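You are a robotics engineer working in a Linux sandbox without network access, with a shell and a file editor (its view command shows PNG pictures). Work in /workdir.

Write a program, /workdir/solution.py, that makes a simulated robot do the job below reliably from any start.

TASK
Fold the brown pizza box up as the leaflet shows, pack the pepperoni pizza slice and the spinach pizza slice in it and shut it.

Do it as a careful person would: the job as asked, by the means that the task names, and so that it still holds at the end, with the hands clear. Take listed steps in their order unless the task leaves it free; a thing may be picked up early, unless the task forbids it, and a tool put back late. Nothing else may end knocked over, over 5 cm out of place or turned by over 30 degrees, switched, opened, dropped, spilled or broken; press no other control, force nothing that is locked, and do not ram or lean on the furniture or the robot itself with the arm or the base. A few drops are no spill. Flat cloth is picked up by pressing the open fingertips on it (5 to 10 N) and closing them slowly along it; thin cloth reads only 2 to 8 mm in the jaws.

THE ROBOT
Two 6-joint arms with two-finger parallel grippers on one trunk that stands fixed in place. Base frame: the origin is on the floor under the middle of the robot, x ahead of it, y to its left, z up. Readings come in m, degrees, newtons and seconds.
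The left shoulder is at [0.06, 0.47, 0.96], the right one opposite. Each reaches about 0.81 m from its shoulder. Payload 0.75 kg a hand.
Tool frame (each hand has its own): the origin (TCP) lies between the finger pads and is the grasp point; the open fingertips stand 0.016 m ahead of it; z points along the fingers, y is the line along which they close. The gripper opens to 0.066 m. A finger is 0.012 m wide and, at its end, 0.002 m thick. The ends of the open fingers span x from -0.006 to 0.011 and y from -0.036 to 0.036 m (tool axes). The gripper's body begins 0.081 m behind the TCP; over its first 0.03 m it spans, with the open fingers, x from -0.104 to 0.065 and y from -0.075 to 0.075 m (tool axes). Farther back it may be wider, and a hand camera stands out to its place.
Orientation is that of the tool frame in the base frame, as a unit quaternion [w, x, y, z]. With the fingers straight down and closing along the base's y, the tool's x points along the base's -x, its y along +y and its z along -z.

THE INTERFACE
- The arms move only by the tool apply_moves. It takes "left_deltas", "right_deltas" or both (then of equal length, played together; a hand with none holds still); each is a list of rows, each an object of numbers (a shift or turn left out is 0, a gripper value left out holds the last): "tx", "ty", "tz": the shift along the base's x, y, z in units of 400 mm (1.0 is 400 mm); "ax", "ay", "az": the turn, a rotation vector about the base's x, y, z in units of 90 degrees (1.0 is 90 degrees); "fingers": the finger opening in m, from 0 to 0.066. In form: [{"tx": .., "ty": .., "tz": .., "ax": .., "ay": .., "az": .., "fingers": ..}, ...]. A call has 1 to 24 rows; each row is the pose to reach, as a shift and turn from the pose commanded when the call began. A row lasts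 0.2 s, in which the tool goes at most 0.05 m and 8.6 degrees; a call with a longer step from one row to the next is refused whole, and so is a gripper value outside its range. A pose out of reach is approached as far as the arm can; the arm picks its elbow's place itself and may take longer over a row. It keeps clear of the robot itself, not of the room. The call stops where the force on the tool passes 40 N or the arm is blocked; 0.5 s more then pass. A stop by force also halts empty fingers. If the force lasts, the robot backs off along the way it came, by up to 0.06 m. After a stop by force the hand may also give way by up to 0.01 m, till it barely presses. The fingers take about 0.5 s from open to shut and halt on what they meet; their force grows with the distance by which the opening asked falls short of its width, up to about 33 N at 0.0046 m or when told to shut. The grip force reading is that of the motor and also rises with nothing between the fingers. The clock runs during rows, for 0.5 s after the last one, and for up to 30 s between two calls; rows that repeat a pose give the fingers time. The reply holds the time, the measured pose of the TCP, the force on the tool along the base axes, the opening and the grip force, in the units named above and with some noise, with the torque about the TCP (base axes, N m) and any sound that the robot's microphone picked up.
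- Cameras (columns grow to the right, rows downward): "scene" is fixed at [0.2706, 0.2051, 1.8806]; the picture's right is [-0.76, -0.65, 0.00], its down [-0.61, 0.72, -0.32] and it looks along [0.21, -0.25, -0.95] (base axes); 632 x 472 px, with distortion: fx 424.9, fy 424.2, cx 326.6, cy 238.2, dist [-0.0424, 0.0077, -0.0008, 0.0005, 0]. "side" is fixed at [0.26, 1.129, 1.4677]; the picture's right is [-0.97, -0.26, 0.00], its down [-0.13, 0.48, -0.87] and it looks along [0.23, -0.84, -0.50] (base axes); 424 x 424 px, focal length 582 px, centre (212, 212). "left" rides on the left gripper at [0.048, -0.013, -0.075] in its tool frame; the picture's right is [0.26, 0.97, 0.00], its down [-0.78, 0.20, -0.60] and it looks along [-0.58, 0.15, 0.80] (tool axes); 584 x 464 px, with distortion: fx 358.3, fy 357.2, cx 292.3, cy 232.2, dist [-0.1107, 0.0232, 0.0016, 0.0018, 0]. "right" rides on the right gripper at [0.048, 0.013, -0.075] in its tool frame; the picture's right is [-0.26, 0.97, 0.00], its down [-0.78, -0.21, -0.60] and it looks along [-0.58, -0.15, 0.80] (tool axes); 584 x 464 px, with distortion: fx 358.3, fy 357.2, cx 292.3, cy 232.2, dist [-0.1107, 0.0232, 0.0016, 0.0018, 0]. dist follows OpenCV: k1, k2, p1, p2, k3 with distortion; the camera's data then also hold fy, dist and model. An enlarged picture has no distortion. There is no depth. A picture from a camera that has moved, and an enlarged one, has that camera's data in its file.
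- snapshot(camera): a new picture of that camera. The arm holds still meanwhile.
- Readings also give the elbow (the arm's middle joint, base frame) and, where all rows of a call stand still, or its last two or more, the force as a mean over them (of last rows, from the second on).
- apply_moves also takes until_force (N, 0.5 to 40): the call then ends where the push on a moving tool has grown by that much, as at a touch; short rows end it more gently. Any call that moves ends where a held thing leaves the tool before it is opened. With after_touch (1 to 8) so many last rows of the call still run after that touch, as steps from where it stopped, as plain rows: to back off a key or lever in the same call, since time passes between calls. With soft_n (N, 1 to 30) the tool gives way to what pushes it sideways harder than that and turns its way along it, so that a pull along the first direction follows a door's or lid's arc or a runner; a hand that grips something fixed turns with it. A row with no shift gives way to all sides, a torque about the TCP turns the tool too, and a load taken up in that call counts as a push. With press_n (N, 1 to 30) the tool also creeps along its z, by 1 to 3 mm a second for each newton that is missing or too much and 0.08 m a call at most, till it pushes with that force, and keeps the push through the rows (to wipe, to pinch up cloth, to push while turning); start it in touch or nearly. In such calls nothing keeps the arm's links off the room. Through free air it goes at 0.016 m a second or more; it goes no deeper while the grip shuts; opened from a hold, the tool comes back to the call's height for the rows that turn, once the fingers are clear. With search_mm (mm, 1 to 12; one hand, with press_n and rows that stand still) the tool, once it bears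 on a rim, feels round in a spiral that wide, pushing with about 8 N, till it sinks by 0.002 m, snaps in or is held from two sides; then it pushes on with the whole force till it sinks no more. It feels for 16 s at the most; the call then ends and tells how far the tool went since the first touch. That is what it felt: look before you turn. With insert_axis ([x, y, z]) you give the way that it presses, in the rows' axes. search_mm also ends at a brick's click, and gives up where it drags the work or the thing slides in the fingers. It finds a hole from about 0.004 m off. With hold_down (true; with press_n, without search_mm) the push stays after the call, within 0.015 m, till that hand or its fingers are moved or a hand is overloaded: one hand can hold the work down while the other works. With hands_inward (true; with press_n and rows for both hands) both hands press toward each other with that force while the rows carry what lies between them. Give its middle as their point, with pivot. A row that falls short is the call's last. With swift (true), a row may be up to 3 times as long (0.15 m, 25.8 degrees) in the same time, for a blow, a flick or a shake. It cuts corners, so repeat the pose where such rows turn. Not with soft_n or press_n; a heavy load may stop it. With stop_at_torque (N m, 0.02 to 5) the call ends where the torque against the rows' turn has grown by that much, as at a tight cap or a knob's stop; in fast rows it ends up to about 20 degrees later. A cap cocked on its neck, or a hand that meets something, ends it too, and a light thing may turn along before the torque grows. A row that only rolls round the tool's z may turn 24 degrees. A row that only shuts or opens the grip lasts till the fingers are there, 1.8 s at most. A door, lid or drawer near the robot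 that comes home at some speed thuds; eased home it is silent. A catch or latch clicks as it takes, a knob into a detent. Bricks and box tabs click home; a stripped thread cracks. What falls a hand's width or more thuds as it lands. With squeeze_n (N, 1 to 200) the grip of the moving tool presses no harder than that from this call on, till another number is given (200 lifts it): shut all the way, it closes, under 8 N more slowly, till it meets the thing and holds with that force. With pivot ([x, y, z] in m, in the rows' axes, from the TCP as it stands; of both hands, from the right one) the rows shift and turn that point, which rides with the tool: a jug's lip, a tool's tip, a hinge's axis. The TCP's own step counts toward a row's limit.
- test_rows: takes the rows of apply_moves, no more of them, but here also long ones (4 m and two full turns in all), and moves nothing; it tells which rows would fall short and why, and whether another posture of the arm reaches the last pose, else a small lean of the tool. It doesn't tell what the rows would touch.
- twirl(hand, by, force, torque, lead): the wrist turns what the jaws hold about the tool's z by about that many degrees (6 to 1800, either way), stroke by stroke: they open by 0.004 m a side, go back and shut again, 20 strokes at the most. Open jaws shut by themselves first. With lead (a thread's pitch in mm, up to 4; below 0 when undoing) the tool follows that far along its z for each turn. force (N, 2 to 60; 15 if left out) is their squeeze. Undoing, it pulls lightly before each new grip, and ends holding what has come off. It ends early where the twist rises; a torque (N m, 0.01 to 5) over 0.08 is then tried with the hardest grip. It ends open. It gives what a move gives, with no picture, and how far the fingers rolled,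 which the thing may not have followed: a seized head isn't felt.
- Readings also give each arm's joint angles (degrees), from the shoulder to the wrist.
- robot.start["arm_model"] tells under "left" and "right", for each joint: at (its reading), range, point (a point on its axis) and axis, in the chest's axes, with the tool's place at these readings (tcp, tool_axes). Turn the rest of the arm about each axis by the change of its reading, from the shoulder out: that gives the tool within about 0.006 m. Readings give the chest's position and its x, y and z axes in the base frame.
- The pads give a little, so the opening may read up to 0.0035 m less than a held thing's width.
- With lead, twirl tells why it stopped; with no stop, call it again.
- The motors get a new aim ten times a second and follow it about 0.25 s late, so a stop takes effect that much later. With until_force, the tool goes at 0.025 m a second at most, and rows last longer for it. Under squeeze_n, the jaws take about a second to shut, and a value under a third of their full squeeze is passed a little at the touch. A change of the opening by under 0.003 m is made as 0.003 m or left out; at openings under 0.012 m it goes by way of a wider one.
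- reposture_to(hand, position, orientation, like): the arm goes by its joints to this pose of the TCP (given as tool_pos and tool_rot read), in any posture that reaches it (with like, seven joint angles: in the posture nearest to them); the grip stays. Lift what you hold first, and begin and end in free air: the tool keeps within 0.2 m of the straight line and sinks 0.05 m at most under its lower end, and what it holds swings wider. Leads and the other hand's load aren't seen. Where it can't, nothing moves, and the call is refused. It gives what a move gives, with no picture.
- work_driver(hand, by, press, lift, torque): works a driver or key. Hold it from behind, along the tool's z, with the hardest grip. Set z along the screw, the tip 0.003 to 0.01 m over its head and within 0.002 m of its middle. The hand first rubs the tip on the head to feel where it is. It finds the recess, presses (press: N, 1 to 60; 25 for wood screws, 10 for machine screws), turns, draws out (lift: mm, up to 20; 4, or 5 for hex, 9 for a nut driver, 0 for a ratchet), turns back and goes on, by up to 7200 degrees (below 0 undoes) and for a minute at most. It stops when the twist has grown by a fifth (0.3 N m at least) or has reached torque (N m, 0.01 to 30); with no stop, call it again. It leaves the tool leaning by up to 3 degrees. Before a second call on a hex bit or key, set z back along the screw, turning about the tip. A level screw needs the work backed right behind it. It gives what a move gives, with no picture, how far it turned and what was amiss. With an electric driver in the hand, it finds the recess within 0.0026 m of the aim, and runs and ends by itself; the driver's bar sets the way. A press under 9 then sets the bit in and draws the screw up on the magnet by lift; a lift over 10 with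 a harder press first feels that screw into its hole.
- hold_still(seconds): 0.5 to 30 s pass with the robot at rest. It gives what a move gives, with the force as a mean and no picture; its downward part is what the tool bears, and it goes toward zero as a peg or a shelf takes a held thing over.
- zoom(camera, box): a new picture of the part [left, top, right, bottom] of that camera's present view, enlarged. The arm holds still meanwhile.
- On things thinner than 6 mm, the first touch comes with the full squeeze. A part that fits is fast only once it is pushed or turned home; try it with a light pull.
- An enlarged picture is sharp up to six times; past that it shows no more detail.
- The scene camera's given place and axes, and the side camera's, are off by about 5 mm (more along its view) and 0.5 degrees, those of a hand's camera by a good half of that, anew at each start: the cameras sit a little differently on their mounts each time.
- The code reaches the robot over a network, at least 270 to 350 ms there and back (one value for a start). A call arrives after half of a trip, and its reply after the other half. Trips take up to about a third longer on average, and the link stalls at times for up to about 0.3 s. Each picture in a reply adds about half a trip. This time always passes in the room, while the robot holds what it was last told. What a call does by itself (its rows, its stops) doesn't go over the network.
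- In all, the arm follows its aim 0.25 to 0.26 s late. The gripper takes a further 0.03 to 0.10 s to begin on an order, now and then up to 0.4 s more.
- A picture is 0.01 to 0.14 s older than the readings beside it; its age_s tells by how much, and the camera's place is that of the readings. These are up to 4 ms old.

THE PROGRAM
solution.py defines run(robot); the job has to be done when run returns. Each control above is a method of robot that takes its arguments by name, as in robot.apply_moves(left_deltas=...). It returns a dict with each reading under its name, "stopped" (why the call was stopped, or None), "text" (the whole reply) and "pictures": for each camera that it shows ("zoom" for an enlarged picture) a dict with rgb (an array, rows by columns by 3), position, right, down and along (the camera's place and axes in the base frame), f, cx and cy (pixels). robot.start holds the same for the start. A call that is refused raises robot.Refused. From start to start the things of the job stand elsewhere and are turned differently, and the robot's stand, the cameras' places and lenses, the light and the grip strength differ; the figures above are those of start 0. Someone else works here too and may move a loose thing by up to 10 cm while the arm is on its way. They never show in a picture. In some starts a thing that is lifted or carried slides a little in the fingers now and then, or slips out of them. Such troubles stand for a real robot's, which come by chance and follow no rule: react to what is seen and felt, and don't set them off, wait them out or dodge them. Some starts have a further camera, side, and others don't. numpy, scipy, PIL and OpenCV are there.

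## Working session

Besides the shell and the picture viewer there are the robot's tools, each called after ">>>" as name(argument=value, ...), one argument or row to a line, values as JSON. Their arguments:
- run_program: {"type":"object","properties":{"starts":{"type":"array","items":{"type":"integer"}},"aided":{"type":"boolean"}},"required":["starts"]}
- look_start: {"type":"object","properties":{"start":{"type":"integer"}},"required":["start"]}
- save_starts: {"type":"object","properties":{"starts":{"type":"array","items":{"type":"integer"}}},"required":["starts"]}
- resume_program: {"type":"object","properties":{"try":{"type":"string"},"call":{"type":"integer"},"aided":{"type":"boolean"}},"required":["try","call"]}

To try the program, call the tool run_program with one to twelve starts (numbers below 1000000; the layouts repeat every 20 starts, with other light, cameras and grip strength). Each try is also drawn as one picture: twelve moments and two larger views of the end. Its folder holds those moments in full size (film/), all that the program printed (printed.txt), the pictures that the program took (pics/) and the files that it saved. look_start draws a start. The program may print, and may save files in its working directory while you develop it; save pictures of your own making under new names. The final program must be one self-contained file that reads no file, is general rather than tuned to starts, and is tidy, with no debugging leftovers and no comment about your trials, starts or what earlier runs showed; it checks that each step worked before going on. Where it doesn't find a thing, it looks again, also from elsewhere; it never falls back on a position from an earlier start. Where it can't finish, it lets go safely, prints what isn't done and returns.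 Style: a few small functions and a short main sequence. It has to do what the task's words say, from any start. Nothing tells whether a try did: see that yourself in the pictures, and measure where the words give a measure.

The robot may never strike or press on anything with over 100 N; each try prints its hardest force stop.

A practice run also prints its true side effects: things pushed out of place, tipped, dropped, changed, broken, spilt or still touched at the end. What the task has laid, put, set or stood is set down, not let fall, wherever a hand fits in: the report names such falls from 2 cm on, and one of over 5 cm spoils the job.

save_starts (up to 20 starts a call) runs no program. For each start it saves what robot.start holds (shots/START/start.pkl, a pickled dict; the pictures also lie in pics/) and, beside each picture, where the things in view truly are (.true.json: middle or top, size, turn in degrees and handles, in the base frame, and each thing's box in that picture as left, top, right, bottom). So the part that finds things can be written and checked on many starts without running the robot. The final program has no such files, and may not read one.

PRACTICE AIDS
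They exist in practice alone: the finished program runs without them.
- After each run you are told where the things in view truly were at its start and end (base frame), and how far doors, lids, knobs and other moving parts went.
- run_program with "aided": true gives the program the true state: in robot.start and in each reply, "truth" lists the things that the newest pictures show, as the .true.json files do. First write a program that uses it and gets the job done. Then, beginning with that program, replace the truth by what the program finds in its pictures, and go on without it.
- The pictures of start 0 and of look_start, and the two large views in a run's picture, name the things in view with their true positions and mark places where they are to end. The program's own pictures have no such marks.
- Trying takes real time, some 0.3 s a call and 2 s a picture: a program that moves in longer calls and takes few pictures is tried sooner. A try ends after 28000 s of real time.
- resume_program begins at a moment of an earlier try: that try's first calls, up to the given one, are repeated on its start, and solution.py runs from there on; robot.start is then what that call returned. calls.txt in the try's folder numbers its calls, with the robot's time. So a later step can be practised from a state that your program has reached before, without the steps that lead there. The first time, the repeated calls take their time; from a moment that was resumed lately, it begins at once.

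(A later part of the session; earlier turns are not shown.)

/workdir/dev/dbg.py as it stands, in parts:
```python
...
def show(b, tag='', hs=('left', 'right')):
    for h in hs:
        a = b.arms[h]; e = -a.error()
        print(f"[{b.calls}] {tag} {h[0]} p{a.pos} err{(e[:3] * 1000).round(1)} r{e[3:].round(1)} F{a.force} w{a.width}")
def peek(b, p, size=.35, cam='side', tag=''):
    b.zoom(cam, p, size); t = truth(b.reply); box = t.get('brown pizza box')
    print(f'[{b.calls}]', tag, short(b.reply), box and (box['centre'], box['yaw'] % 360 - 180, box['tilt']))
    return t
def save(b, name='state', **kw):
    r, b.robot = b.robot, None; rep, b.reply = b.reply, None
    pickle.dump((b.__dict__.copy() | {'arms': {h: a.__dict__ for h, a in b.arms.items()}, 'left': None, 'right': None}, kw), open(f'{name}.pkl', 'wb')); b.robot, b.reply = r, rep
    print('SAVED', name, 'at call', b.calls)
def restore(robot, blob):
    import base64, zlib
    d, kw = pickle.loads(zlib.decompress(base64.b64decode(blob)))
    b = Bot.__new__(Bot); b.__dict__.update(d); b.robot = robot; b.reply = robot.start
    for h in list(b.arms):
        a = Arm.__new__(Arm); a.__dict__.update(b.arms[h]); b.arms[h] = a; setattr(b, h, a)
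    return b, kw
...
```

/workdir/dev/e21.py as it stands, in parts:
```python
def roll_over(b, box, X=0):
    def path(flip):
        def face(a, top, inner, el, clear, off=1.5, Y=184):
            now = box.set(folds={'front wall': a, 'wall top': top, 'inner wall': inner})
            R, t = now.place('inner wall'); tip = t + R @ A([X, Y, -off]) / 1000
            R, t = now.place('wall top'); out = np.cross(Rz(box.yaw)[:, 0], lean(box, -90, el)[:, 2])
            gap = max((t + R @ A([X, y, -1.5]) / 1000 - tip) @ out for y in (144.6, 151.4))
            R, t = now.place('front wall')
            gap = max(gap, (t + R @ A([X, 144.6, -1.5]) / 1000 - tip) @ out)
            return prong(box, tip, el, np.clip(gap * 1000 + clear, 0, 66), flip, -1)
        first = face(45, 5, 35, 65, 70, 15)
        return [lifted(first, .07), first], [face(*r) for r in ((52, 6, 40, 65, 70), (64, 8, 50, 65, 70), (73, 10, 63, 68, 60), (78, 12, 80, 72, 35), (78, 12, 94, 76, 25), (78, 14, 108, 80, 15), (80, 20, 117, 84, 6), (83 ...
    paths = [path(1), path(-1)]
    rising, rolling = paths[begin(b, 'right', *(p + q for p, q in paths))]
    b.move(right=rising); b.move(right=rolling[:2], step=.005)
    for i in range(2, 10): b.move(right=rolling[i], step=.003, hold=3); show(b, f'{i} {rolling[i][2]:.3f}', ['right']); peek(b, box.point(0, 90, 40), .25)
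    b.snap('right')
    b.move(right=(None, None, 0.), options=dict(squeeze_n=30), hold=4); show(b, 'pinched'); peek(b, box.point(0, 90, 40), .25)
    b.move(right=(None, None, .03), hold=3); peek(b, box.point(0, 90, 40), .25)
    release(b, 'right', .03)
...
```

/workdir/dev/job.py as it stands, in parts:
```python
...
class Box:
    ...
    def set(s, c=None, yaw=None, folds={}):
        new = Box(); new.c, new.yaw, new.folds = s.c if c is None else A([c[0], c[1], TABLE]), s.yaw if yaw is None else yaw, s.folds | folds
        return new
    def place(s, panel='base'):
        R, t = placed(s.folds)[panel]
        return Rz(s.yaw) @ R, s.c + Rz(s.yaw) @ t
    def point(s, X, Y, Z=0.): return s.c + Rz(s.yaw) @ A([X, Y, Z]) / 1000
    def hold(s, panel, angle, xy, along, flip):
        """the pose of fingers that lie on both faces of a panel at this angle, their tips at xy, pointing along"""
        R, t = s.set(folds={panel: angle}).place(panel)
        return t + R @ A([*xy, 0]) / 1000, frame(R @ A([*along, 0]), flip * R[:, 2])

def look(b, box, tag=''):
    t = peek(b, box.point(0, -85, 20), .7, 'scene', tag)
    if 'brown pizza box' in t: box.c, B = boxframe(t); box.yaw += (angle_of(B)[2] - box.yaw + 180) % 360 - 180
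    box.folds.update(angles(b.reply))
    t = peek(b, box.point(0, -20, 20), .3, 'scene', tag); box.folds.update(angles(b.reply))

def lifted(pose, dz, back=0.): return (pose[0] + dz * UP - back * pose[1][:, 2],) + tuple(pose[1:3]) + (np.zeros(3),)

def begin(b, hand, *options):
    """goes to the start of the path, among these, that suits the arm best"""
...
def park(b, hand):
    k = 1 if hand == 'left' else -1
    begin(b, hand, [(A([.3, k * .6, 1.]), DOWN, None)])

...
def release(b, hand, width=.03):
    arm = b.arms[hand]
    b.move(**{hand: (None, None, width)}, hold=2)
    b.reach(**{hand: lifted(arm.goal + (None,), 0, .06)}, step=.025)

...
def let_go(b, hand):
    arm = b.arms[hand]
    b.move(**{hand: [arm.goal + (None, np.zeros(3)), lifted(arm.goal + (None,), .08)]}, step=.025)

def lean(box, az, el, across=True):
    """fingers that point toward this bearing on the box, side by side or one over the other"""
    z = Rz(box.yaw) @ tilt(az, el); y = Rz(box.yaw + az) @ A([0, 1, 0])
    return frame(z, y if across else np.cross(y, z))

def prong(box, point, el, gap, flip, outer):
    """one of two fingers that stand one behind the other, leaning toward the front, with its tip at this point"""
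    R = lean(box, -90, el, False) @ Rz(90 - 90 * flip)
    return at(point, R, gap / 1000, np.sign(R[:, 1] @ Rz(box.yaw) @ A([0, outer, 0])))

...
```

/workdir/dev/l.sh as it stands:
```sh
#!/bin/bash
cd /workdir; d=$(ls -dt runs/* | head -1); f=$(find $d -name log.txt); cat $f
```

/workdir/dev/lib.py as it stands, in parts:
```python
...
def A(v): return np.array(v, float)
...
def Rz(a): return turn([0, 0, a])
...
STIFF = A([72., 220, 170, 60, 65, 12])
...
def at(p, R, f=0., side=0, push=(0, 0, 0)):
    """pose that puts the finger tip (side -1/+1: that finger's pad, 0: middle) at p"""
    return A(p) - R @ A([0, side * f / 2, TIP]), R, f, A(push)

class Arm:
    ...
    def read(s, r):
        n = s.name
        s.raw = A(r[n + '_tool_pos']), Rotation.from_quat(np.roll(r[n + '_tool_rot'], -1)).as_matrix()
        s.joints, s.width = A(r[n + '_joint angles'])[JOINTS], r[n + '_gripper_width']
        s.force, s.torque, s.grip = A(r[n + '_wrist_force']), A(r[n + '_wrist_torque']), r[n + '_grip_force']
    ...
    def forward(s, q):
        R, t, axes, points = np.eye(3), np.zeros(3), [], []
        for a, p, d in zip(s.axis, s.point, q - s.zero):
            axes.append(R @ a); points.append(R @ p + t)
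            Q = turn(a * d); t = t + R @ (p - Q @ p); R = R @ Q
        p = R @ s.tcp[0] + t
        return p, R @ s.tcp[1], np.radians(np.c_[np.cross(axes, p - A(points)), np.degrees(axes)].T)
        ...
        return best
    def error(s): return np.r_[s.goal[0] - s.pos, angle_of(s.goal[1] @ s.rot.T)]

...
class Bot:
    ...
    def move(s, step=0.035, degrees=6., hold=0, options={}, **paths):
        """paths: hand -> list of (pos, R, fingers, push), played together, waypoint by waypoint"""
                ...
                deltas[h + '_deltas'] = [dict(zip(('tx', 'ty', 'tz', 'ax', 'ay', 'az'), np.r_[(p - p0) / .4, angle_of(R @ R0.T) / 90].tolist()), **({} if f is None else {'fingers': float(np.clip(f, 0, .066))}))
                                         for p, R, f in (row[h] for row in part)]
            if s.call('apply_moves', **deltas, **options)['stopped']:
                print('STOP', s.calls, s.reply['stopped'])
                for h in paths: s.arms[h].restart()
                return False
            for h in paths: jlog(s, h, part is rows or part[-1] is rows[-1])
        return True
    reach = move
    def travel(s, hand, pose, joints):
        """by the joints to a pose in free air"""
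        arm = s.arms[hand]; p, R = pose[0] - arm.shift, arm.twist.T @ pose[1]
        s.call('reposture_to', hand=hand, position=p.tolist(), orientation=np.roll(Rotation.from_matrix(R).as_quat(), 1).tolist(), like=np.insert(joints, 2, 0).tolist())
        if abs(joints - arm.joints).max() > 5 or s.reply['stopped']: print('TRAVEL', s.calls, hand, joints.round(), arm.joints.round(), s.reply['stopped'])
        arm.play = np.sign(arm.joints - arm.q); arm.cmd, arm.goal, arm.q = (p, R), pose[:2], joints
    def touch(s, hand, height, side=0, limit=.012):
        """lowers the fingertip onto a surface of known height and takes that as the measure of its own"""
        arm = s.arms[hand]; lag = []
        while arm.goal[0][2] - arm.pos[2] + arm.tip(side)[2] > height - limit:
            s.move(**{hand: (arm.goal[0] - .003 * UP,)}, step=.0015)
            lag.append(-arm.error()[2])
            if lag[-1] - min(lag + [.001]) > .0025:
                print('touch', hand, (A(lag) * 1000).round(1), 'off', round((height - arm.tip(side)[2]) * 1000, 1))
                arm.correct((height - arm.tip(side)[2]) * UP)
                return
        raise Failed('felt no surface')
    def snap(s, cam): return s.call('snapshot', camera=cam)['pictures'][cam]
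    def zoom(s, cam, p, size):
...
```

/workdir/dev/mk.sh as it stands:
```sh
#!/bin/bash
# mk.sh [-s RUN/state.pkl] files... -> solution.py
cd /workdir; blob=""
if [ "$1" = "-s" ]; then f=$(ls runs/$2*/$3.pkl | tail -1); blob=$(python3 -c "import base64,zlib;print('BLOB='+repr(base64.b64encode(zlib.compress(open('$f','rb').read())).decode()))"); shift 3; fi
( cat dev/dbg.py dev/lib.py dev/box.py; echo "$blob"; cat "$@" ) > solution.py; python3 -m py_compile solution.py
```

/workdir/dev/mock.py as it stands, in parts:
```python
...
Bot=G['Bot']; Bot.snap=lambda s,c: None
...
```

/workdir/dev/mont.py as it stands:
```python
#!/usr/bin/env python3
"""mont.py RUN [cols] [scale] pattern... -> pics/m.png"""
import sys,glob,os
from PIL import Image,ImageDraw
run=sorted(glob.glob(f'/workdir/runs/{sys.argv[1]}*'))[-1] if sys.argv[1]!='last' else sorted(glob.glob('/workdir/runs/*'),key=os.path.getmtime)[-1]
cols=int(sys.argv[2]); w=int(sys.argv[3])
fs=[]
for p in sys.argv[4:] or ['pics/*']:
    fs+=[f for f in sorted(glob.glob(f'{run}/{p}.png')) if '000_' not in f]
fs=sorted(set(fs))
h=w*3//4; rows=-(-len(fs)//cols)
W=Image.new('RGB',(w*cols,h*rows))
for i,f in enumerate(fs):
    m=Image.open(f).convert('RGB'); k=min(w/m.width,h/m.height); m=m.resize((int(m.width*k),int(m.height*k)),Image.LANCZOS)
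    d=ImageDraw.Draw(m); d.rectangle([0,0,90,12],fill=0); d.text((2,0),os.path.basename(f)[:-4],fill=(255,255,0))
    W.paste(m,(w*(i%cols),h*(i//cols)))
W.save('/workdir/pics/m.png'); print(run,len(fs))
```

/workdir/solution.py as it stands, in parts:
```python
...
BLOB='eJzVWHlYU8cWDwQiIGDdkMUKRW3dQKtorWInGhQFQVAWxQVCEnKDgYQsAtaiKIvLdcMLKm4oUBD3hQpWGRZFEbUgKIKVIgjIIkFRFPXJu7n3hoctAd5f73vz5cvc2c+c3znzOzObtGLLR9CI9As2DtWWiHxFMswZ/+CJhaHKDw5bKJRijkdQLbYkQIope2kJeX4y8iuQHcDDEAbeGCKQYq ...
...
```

View /workdir/pics/m.png

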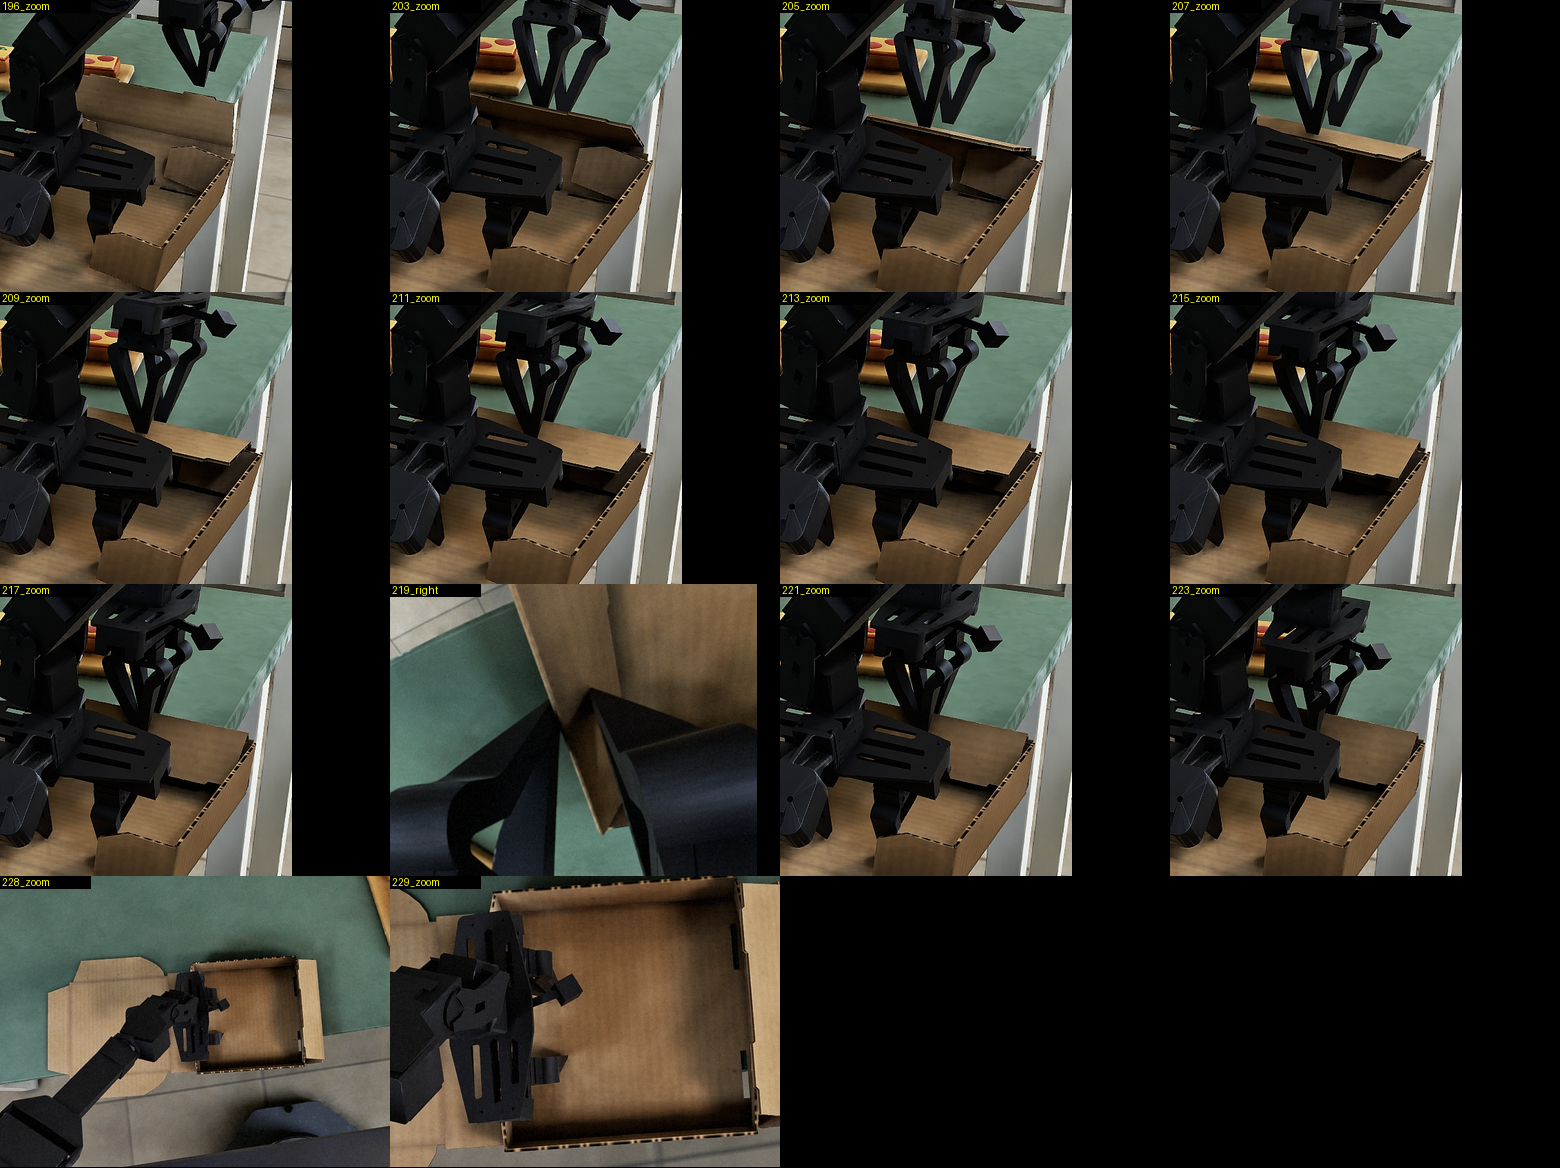

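```bash
cd /workdir; python3 - <<'E'
s=open('dev/lib.py').read()
s=s.replace('''    def error(s):''','''    def stiffness(s):
        J = np.degrees(s.forward(s.q)[2][:3])
        return np.linalg.inv(J / STIFF @ J.T)
    def error(s):''')
s=s.replace('''    reach = move
''','''    reach = move
    def follow(s, hand, path, force, tag=None):
        """keeps to a path against a load, leaning on it as hard as needed but with no more than this force"""
        arm = s.arms[hand]; push = arm.push
        for pose in path:
            for _ in range(3):
                s.move(**{hand: pose[:3] + (push,)}, step=.004)
                push = push + .7 * arm.stiffness() @ arm.error()[:3]
                push *= min(1, force / np.linalg.norm(push))
                if np.linalg.norm(arm.error()[:3]) < .003: break
            if tag: tag(push)
''')
open('dev/lib.py','w').write(s)
s=open('dev/e21.py').read()
s=s.replace('X=0','X=45').replace('Y=184','Y=188')
s=s.replace("((52, 6, 40, 65, 70), (64, 8, 50, 65, 70), (73, 10, 63, 68, 60), (78, 12, 80, 72, 35), (78, 12, 94, 76, 25), (78, 14, 108, 80, 15), (80, 20, 117, 84, 6), (83, 35, 116, 87, 0), (86, 55, 109, 90, 0), (90, 80, 95, 90, 0))",
"((56, 6, 38, 65, 70), (72, 7, 42, 65, 70), (85, 9, 50, 66, 60), (89, 12, 60, 68, 40), (89, 14, 70, 70, 30), (89, 15, 80, 72, 25), (89, 15, 90, 75, 20), (89, 15, 100, 78, 15), (89, 15, 110, 80, 10), (89, 18, 118, 82, 6), (89, 25, 122, 85, 3), (89, 35, 122, 88, 1), (89, 50, 116, 90, 0), (90, 70, 104, 90, 0), (90, 90, 90, 90, 0))")
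s=s.replace("    for i in range(2, 10): b.move(right=rolling[i], step=.003, hold=3); show(b, f'{i} {rolling[i][2]:.3f}', ['right']); peek(b, box.point(0, 90, 40), .25)\n",
"    def tag(push): show(b, f'{push.round(1)} {b.right.fingers:.3f}', ['right']); peek(b, box.point(0, 90, 40), .25)\n    b.follow('right', rolling[2:], 14, tag)\n")
open('dev/e21.py','w').write(s)
E
dev/mk.sh -s 034 s7 dev/flat.py dev/job.py dev/e21.py; python3 dev/mock.py q
```

```text
mock ok<string>:198: RuntimeWarning: divide by zero encountered in scalar divide
```

>>> resume_program(
  try="034_start12",
  call=157,
  aided=true,
)

```text
start 12: the program ran to its end; ended at 381 s after 48 calls; force stops 1, the hardest at 40 N; side effects: none; picture: runs/036_start12/film.png
truly, at the start (base frame, m): brown pizza box middle [0.466, 0.235, 0.741], turned -179.0 degrees; pepperoni pizza slice middle [0.537, -0.281, 0.763], turned -80.0 degrees; brown pizza box inside top [0.466, 0.233, 0.743], turned -179.0 degrees; spinach pizza slice middle [0.672, -0.264, 0.763], turned -87.0 degrees; brown pizza box right back ear middle [0.354, 0.111, 0.741], turned to 0.0 degrees (shut 90.0, open 0.0); brown pizza box right side middle [0.35, 0.232, 0.741], turned to 0.0 degrees (shut 90.0, open 0.0); brown pizza box back wall middle [0.469, 0.114, 0.741], turned to -0.0 degrees (shut 90.0, open 0.0); brown pizza box right lid wing middle [0.366, -0.008, 0.741], turned to 0.0 degrees (shut 90.0, open 0.0); brown pizza box lid middle [0.472, -0.002, 0.741], turned to 0.0 degrees (shut 90.0, open 0.0); brown pizza box right front ear middle [0.347, 0.354, 0.741], turned to -0.0 degrees (shut 90.0, open 0.0); brown pizza box left back ear middle [0.584, 0.117, 0.741], turned to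 0.0 degrees (shut 90.0, open 0.0); brown pizza box front wall middle [0.463, 0.355, 0.741], turned to -0.0 degrees (shut 90.0, open 0.0); brown pizza box left side middle [0.582, 0.237, 0.741], turned to 0.0 degrees (shut 90.0, open 0.0); brown pizza box wall top middle [0.462, 0.383, 0.741], turned to -0.0 degrees (shut 90.0, open 0.0); brown pizza box left lid wing middle [0.578, -0.002, 0.741], turned to 0.0 degrees (shut 90.0, open 0.0); brown pizza box lid flap middle [0.475, -0.113, 0.741], turned to 0.0 degrees (shut 90.0, open 0.0)
truly, at the end (base frame, m): brown pizza box middle [0.402, 0.05, 0.742], turned -4.0 degrees; pepperoni pizza slice middle [0.537, -0.281, 0.763], turned -80.0 degrees; brown pizza box inside top [0.403, 0.052, 0.743], turned -4.0 degrees; spinach pizza slice middle [0.672, -0.264, 0.763], turned -87.0 degrees; brown pizza box back wall middle [0.411, 0.17, 0.742], turned to -0.1 degrees (shut 90.0, open 0.0); brown pizza box left back ear middle [0.342, 0.15, 0.769], turned to 85.7 degrees (shut 90.0, open 0.0); brown pizza box right back ear middle [0.478, 0.142, 0.769], turned to 80.2 degrees (shut 90.0, open 0.0); brown pizza box left side middle [0.308, 0.057, 0.765], turned to 82.5 degrees (shut 90.0, open 0.0); brown pizza box right side middle [0.497, 0.043, 0.765], turned to 82.4 degrees (shut 90.0, open 0.0); brown pizza box left front ear middle [0.33, -0.04, 0.769], turned to 85.9 degrees (shut 90.0, open 0.0); brown pizza box inner wall middle [0.395, -0.054, 0.796], turned to 72.8 degrees (shut 90.0, open 0.0); brown pizza box lid middle [0.42, 0.286, 0.741], turned to 0.1 degrees (shut 90.0, open 0.0); brown pizza box front wall middle [0.394, -0.061, 0.761], turned to 53.3 degrees (shut 90.0, open 0.0); brown pizza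 box right front ear middle [0.461, -0.052, 0.769], turned to 82.2 degrees (shut 90.0, open 0.0); brown pizza box wall top middle [0.393, -0.075, 0.784], turned to 30.0 degrees (shut 90.0, open 0.0); brown pizza box left lid wing middle [0.315, 0.297, 0.742], turned to 0.8 degrees (shut 90.0, open 0.0)
truly, parts that move: brown pizza box right back ear turns from 90 (shut) to 0 (open) degrees: 0 at the start, 0 to 80.3 on the way, 80.2 at the end; brown pizza box right side turns from 90 (shut) to 0 (open) degrees: 0 at the start, 0 to 87.7 on the way, 82.4 at the end; brown pizza box back wall turns from 90 (shut) to 0 (open) degrees: -0 at the start, -0.1 to 0.7 on the way, -0.1 at the end; brown pizza box right lid wing turns from 90 (shut) to 0 (open) degrees: 0 at the start, 0 to 0 on the way, 0 at the end; brown pizza box lid turns from 90 (shut) to 0 (open) degrees: 0 at the start, -0.2 to 0.1 on the way, 0.1 at the end; brown pizza box right front ear turns from 90 (shut) to 0 (open) degrees: -0 at the start, -0 to 101.7 on the way, 82.2 at the end; brown pizza box left back ear turns from 90 (shut) to 0 (open) degrees: 0 at the start, 0 to 87.5 on the way, 85.7 at the end; brown pizza box front wall turns from 90 (shut) to 0 (open) degrees: -0 at the start, -0 to 92.8 on the way, 53.3 at the end
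```

```bash
cd /workdir; dev/l.sh | sed 's/lbe=[0-9.]* //;s/llw=[0-9.]* //;s/rbe=[0-9.]* //'; python3 dev/mont.py last 5 310 'pics/*zoom' 'pics/*right'
```

```text
[162] [ 0.   0.6 -0.5] 0.066 r p[ 0.349  -0.0518  0.8206] err[ 1.3 -0.9  0.5] r[ 0.2 -0.2 -0.3] F[-6.  -8.8  2.3] w0.0657
[163]  fw=89.6 iw=44.0 lfe=89.5 ls=81.7 rfe=92.6 rs=73.7 wt=7.9 ([0.402, 0.053, 0.741], 175.0, 0)
[164] [ 0.2  1.3 -1.3] 0.066 r p[ 0.3498 -0.0421  0.813 ] err[ 1.2 -0.8  0.9] r[ 0.1  0.  -0. ] F[ -6.  -10.    4.1] w0.0655
[165]  fw=92.4 iw=54.0 lfe=105.7 ls=81.4 rfe=98.4 rs=75.2 wt=11.5 ([0.402, 0.053, 0.741], 175.0, 0)
[167] [ 0.1  1.9 -3.1] 0.066 r p[ 0.3506 -0.0378  0.807 ] err[1.8 1.1 1.1] r[ 0.2 -0.3  0.4] F[-0.8 -3.3  7.9] w0.0655
[168]  fw=92.7 iw=63.1 lfe=107.9 ls=81.2 rfe=100.8 rs=76.6 wt=14.2 ([0.402, 0.053, 0.741], 175.0, 0)
[170] [-0.1  1.8 -5.2] 0.065 r p[ 0.3503 -0.0358  0.8018] err[1.4 1.7 1.4] r[ 0.3 -0.3 -0.1] F[ 1.  -3.2 10.3] w0.0659
[171]  fw=92.6 iw=72.0 lfe=107.0 ls=81.1 rfe=101.7 rs=78.1 wt=15.1 ([0.402, 0.053, 0.741], 175.0, 0)
[172] [-0.5  0.9 -5.3] 0.057 r p[ 0.3498 -0.0324  0.7986] err[0.6 2.1 1.8] r[ 0.7  0.  -0.2] F[-4.7 -8.6  9.3] w0.0571
[173]  fw=92.1 iw=80.7 lfe=102.7 ls=80.9 rfe=101.6 rs=80.5 wt=15.2 ([0.402, 0.053, 0.741], 175.0, 0)
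[176] [-0.2  0.2 -7.2] 0.050 r p[ 0.3489 -0.0324  0.7903] err[-0.5 -0.2 -2.8] r[ 0.1 -0.1  0. ] F[4.4 4.2 5.9] w0.0504
[177]  fw=90.1 iw=108.7 lfe=90.4 ls=82.9 rfe=90.5 rs=83.0 wt=15.4 ([0.402, 0.053, 0.741], 175.0, 0)
[180] [-0.5 -1.6 -2.1] 0.042 r p[ 0.3477 -0.0305  0.7872] err[-1.8  0.1 -1.9] r[-0.3  0.3  0.2] F[ 0.3  1.9 -3.7] w0.0416
[181]  fw=88.7 iw=110.5 lfe=89.4 ls=83.4 rfe=89.4 rs=83.4 wt=12.9 ([0.402, 0.053, 0.741], 175.0, 0)
[182] [ 0.1 -1.2 -3. ] 0.034 r p[ 0.348  -0.0293  0.7858] err[-1.6  0.8  1. ] r[-0.1  0.1  0.1] F[-6.2 -6.4  5.8] w0.0338
[183]  fw=89.6 iw=116.0 lfe=89.5 ls=83.9 rfe=89.5 rs=83.9 wt=13.3 ([0.402, 0.053, 0.741], 175.0, 0)
[185] [ 2.3  1.1 -6.8] 0.027 r p[ 0.3478 -0.0297  0.7827] err[-1.7  0.7  1.6] r[-0.2  0.3  0.3] F[ -9.2 -11.3  14.9] w0.0281
[186]  fw=90.5 iw=119.7 lfe=90.6 ls=85.1 rfe=90.6 rs=85.1 wt=19.1 ([0.402, 0.053, 0.741], 175.0, 0)
[187] [ 2.9  1.8 -7.6] 0.022 r p[ 0.3482 -0.0313  0.7788] err[-1.2  0.1  0.8] r[-0.3  0.3 -0.2] F[ -8.9 -11.3  14.2] w0.0227
[188]  fw=90.5 iw=124.3 lfe=90.0 ls=86.3 rfe=90.0 rs=86.3 wt=27.8 ([0.402, 0.053, 0.741], 175.0, 0)
[189] [ 3.1  2.  -7.8] 0.018 r p[ 0.3491 -0.033   0.7752] err[-0.2 -0.2  0.1] r[ 0.2 -0.  -0.3] F[ -9.7 -11.2  15.1] w0.0191
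[190]  fw=90.5 iw=124.2 lfe=89.9 ls=86.8 rfe=89.9 rs=86.8 wt=36.2 ([0.402, 0.054, 0.741], 175.0, 0)
[191] [ 2.3  1.3 -6.3] 0.013 r p[ 0.3505 -0.0351  0.7695] err[ 1.3 -0.9 -2.2] r[-0.1 -0.  -0.1] F[-4.  -4.  12.9] w0.0147
[192]  fw=90.5 iw=122.4 lfe=89.9 ls=87.3 rfe=89.9 rs=87.3 wt=47.5 ([0.402, 0.054, 0.741], 175.0, 0)
[193] [ 1.5  0.6 -4.9] 0.010 r p[ 0.3509 -0.037   0.767 ] err[ 1.9 -1.1 -2. ] r[ 0.1 -0.3 -0.2] F[ 0.3  2.1 -1.1] w0.0109
[194]  fw=90.5 iw=121.5 lfe=89.9 ls=87.6 rfe=89.9 rs=87.6 wt=54.1 ([0.402, 0.054, 0.741], 175.0, 0)
[196] pinched l p[0.4073 0.1144 0.7585] err[1.  0.8 0.3] r[-0.1  0.2  1.2] F[-0.4  0.9 17.8] w0.0451
[196] pinched r p[ 0.351  -0.0379  0.7687] err[ 2.  -2.  -0.3] r[-0.3 -0.  -0.4] F[ -6.4 -10.8  -2.6] w0.0082
[197]  bw=0.7 fw=90.6 iw=121.3 lfe=90.0 ls=87.7 rfe=90.0 rs=87.7 wt=58.0 ([0.403, 0.054, 0.742], 175.0, 1)
TEXT 198 ['stopped in row 2 (left hand): the force on the tool passed its limit at 40 N (the readings are from after the stop); the commanded pose is now the measured one']
STOP 198 stopped in row 2 (left hand): the force on the tool passed its limit at 40 N (the readings are from after the stop); the commanded pose is now the measured one
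[199]  fw=89.2 iw=112.7 lfe=89.5 ls=87.6 rfe=89.5 rs=87.6 wt=47.3 ([0.402, 0.054, 0.741], 175.0, 0)
[204]  fw=53.3 iw=72.8 lfe=85.9 ls=82.5 rfe=82.2 rs=82.4 wt=30.0 ([0.402, 0.05, 0.742], 176.0, 0)
[205]  fw=53.3 iw=72.8 lfe=85.9 ls=82.5 rfe=82.2 rs=82.4 wt=30.0 ([0.402, 0.05, 0.742], 176.0, 0)
SAVED s8 at call 205
/workdir/runs/036_start12 19
```

View /workdir/pics/m.png

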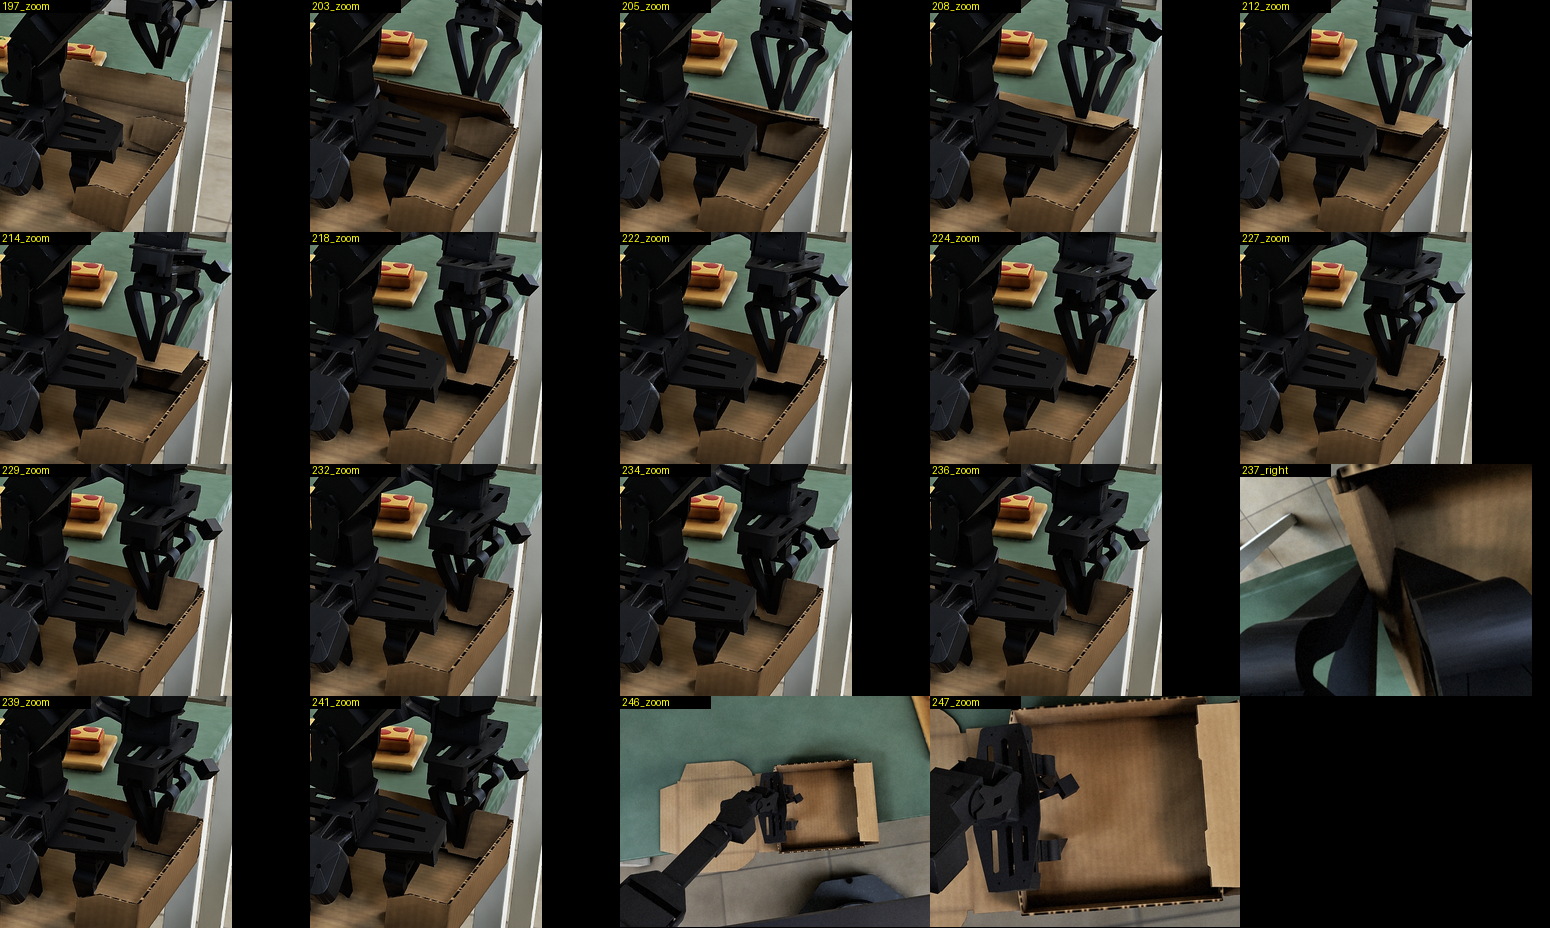

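```bash
cd /workdir
cat > dev/e22.py <<'E'
def strip_path(box, flip, X):
    def slant(el): return box.hold('front wall', el, (X, 0), (0, -1), flip)[1]
    def beside(a, el, depth, gap):
        return at(box.hold('front wall', a, (X, 197), (0, -1), flip)[0] + depth * slant(el)[:, 2] - flip * gap * slant(el)[:, 1], slant(el), .066, -flip)
    def corner(a, top, gap=.012, Y=139):
        R, t = box.set(folds={'front wall': a}).place('front wall')
        return at(t + R @ A([X, Y, 1.5]) / 1000, slant(a + top + 9 - top / 20), gap, flip)
    approach = [beside(0, e, depth, .009) for e, depth in ((75, -.07), (75, -.02), (72, .004), (65, .015), (58, .023))]
    lifting = [beside(a, 55, depth, gap) for a, depth, gap in ((0, .03, .008), (0, .03, .002), (10, .034, .002), (20, .04, .002), (30, .048, .002))]
    rising = [corner(45, 0, .05)[:0] + beside(45, 58, .056, .002)[:2] + (.066,), corner(65, 0, .02), corner(78, 0), corner(89, 0)]
    creasing = [corner(a, top) for a, top in ((75, 15), (60, 32), (48, 50), (35, 68))]
    return approach, lifting, rising, creasing, [corner(48, 40)]

def fold_strip(b, box, X=55):
    paths = [strip_path(box, flip, X) for flip in (1, -1)]
    approach, lifting, rising, creasing, back = paths[begin(b, 'right', *(sum(p, []) for p in paths))]
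    def tag(push=0): show(b, f'{np.round(push, 1)} {b.right.fingers:.3f}', ['right']); peek(b, box.point(0, 110, 40), .25)
    b.move(right=approach[1]); b.move(right=approach[2:] + lifting[:1], step=.012); tag()
    b.move(right=lifting, step=.008); tag()
    b.move(right=rising[:1], step=.008); tag()
    b.move(right=rising[1:], degrees=5, step=.008, hold=15); tag(); b.snap('right')
    b.follow('right', creasing, 12, tag); b.move(right=(None,), hold=12); tag(); b.snap('right')
    b.move(right=back, degrees=5); release(b, 'right', .02); tag()

def roll_over(b, box, X=45):
    def path(flip):
        def face(a, top, inner, el, clear, off=1.5, Y=188):
            now = box.set(folds={'front wall': a, 'wall top': top, 'inner wall': inner})
            R, t = now.place('inner wall'); tip = t + R @ A([X, Y, -off]) / 1000
            R, t = now.place('wall top'); out = np.cross(Rz(box.yaw)[:, 0], lean(box, -90, el)[:, 2])
            gap = (t + R @ A([X, 144.6, 0]) / 1000 - tip) @ out * 1000 + 1.5
            return prong(box, tip, el, np.clip(gap + clear, 0, 66), flip, -1)
        first = face(45, 35, 5, 65, 70, 15)
        return [lifted(first, .07), first], [face(*r) for r in ((56, 38, 6, 65, 70), (72, 42, 7, 65, 70), (85, 50, 9, 66, 60), (89, 60, 12, 68, 40), (89, 70, 14, 70, 30), (89, 80, 15, 72, 25), (89, 85, 20, 75, 20), (89, 85, 30, 78, 15), (89, 87, 38, 80, 10), (89, 88, 48, 82, 6), (89, 89, 58, 85, 3), (89, 90, 68, 88, 1), (89, 90, 78, 90, 0), (90, 90, 88, 90, 0))]
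    paths = [path(1), path(-1)]
    rising, rolling = paths[begin(b, 'right', *(p + q for p, q in paths))]
    b.move(right=rising); b.move(right=rolling[:2], step=.005)
    def tag(push=0): show(b, f'{np.round(push, 1)} {b.right.fingers:.3f}', ['right']); peek(b, box.point(0, 90, 40), .25)
    b.follow('right', rolling[2:], 14, tag)
    let_go(b, 'left')
    b.move(right=(None, None, 0.), options=dict(squeeze_n=30), hold=4); tag(); save(b,'s8',box=box.__dict__)
    b.move(right=(None, None, .03, np.zeros(3)), hold=3); tag()
    release(b, 'right', .03)
def run(robot):
    b,k=restore(robot,BLOB); box=Box(); box.__dict__=k['box']
    fold_strip(b,box); box=box.set((.402,.053),-185); save(b,'s7',box=box.__dict__)
    roll_over(b,box); park(b,'right'); park(b,'left'); look(b,box); save(b,'s9',box=box.__dict__)
E
sed -i 's/push \*= min(1, force \/ np.linalg.norm(push))/push *= force \/ max(force, np.linalg.norm(push))/' dev/lib.py
cat > dev/l.sh <<'E'
#!/bin/bash
cd /workdir; d=$(ls -dt runs/* | head -1); f=$(find $d -name log.txt); if [ -n "$1" ]; then sed -E "s/ ($1)=[-0-9.]+//g" $f; else cat $f; fi
E
dev/mk.sh -s 034 s6 dev/flat.py dev/job.py dev/e22.py; python3 dev/mock.py q
```

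```text
posture right 0 0.72
NEAR HAND left [0.4063 0.1136 0.7582] 31
NEAR HAND left [0.4063 0.1136 0.7982] 35
mock ok
```

>>> resume_program(
  try="034_start12",
  call=142,
  aided=true,
)

```text
start 12: the program ran to its end; ended at 387 s after 70 calls; force stops 0; side effects: none; picture: runs/037_start12/film.png
truly, at the start (base frame, m): brown pizza box middle [0.466, 0.235, 0.741], turned -179.0 degrees; pepperoni pizza slice middle [0.537, -0.281, 0.763], turned -80.0 degrees; brown pizza box inside top [0.466, 0.233, 0.743], turned -179.0 degrees; spinach pizza slice middle [0.672, -0.264, 0.763], turned -87.0 degrees; brown pizza box right back ear middle [0.354, 0.111, 0.741], turned to 0.0 degrees (shut 90.0, open 0.0); brown pizza box right side middle [0.35, 0.232, 0.741], turned to 0.0 degrees (shut 90.0, open 0.0); brown pizza box back wall middle [0.469, 0.114, 0.741], turned to -0.0 degrees (shut 90.0, open 0.0); brown pizza box right lid wing middle [0.366, -0.008, 0.741], turned to 0.0 degrees (shut 90.0, open 0.0); brown pizza box lid middle [0.472, -0.002, 0.741], turned to 0.0 degrees (shut 90.0, open 0.0); brown pizza box right front ear middle [0.347, 0.354, 0.741], turned to -0.0 degrees (shut 90.0, open 0.0); brown pizza box left back ear middle [0.584, 0.117, 0.741], turned to 0.0 degrees (shut 90.0, open 0.0); brown pizza box front wall middle [0.463, 0.355, 0.741], turned to -0.0 degrees (shut 90.0, open 0.0); brown pizza box left side middle [0.582, 0.237, 0.741], turned to 0.0 degrees (shut 90.0, open 0.0); brown pizza box wall top middle [0.462, 0.383, 0.741], turned to -0.0 degrees (shut 90.0, open 0.0); brown pizza box left lid wing middle [0.578, -0.002, 0.741], turned to 0.0 degrees (shut 90.0, open 0.0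); brown pizza box lid flap middle [0.475, -0.113, 0.741], turned to 0.0 degrees (shut 90.0, open 0.0)
truly, at the end (base frame, m): brown pizza box middle [0.399, 0.099, 0.741], turned -5.0 degrees; pepperoni pizza slice middle [0.537, -0.281, 0.763], turned -80.0 degrees; brown pizza box inside top [0.399, 0.101, 0.743], turned -5.0 degrees; spinach pizza slice middle [0.672, -0.264, 0.763], turned -87.0 degrees; brown pizza box lid flap middle [0.429, 0.445, 0.742], turned to 0.0 degrees (shut 90.0, open 0.0); brown pizza box left lid wing middle [0.315, 0.347, 0.742], turned to 0.8 degrees (shut 90.0, open 0.0); brown pizza box lid middle [0.42, 0.335, 0.742], turned to -0.1 degrees (shut 90.0, open 0.0); brown pizza box right lid wing middle [0.525, 0.329, 0.742], turned to 0.7 degrees (shut 90.0, open 0.0)
truly, parts that move: brown pizza box right back ear turns from 90 (shut) to 0 (open) degrees: 0 at the start, 0 to 80.4 on the way, 79.8 at the end; brown pizza box right side turns from 90 (shut) to 0 (open) degrees: 0 at the start, 0 to 73.5 on the way, 73.4 at the end; brown pizza box back wall turns from 90 (shut) to 0 (open) degrees: -0 at the start, -0.9 to 1.9 on the way, 0.1 at the end; brown pizza box right lid wing turns from 90 (shut) to 0 (open) degrees: 0 at the start, 0 to 0.7 on the way, 0.7 at the end; brown pizza box lid turns from 90 (shut) to 0 (open) degrees: 0 at the start, -0.1 to 0.9 on the way, -0.1 at the end; brown pizza box right front ear turns from 90 (shut) to 0 (open) degrees: -0 at the start, -0 to 89.3 on the way, 81.9 at the end; brown pizza box left back ear turns from 90 (shut) to 0 (open) degrees: 0 at the start, 0 to 87.6 on the way, 86.8 at the end; brown pizza box front wall turns from 90 (shut) to 0 (open) degrees: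 -0 at the start, -0.7 to 88.4 on the way, 47.9 at the end
```

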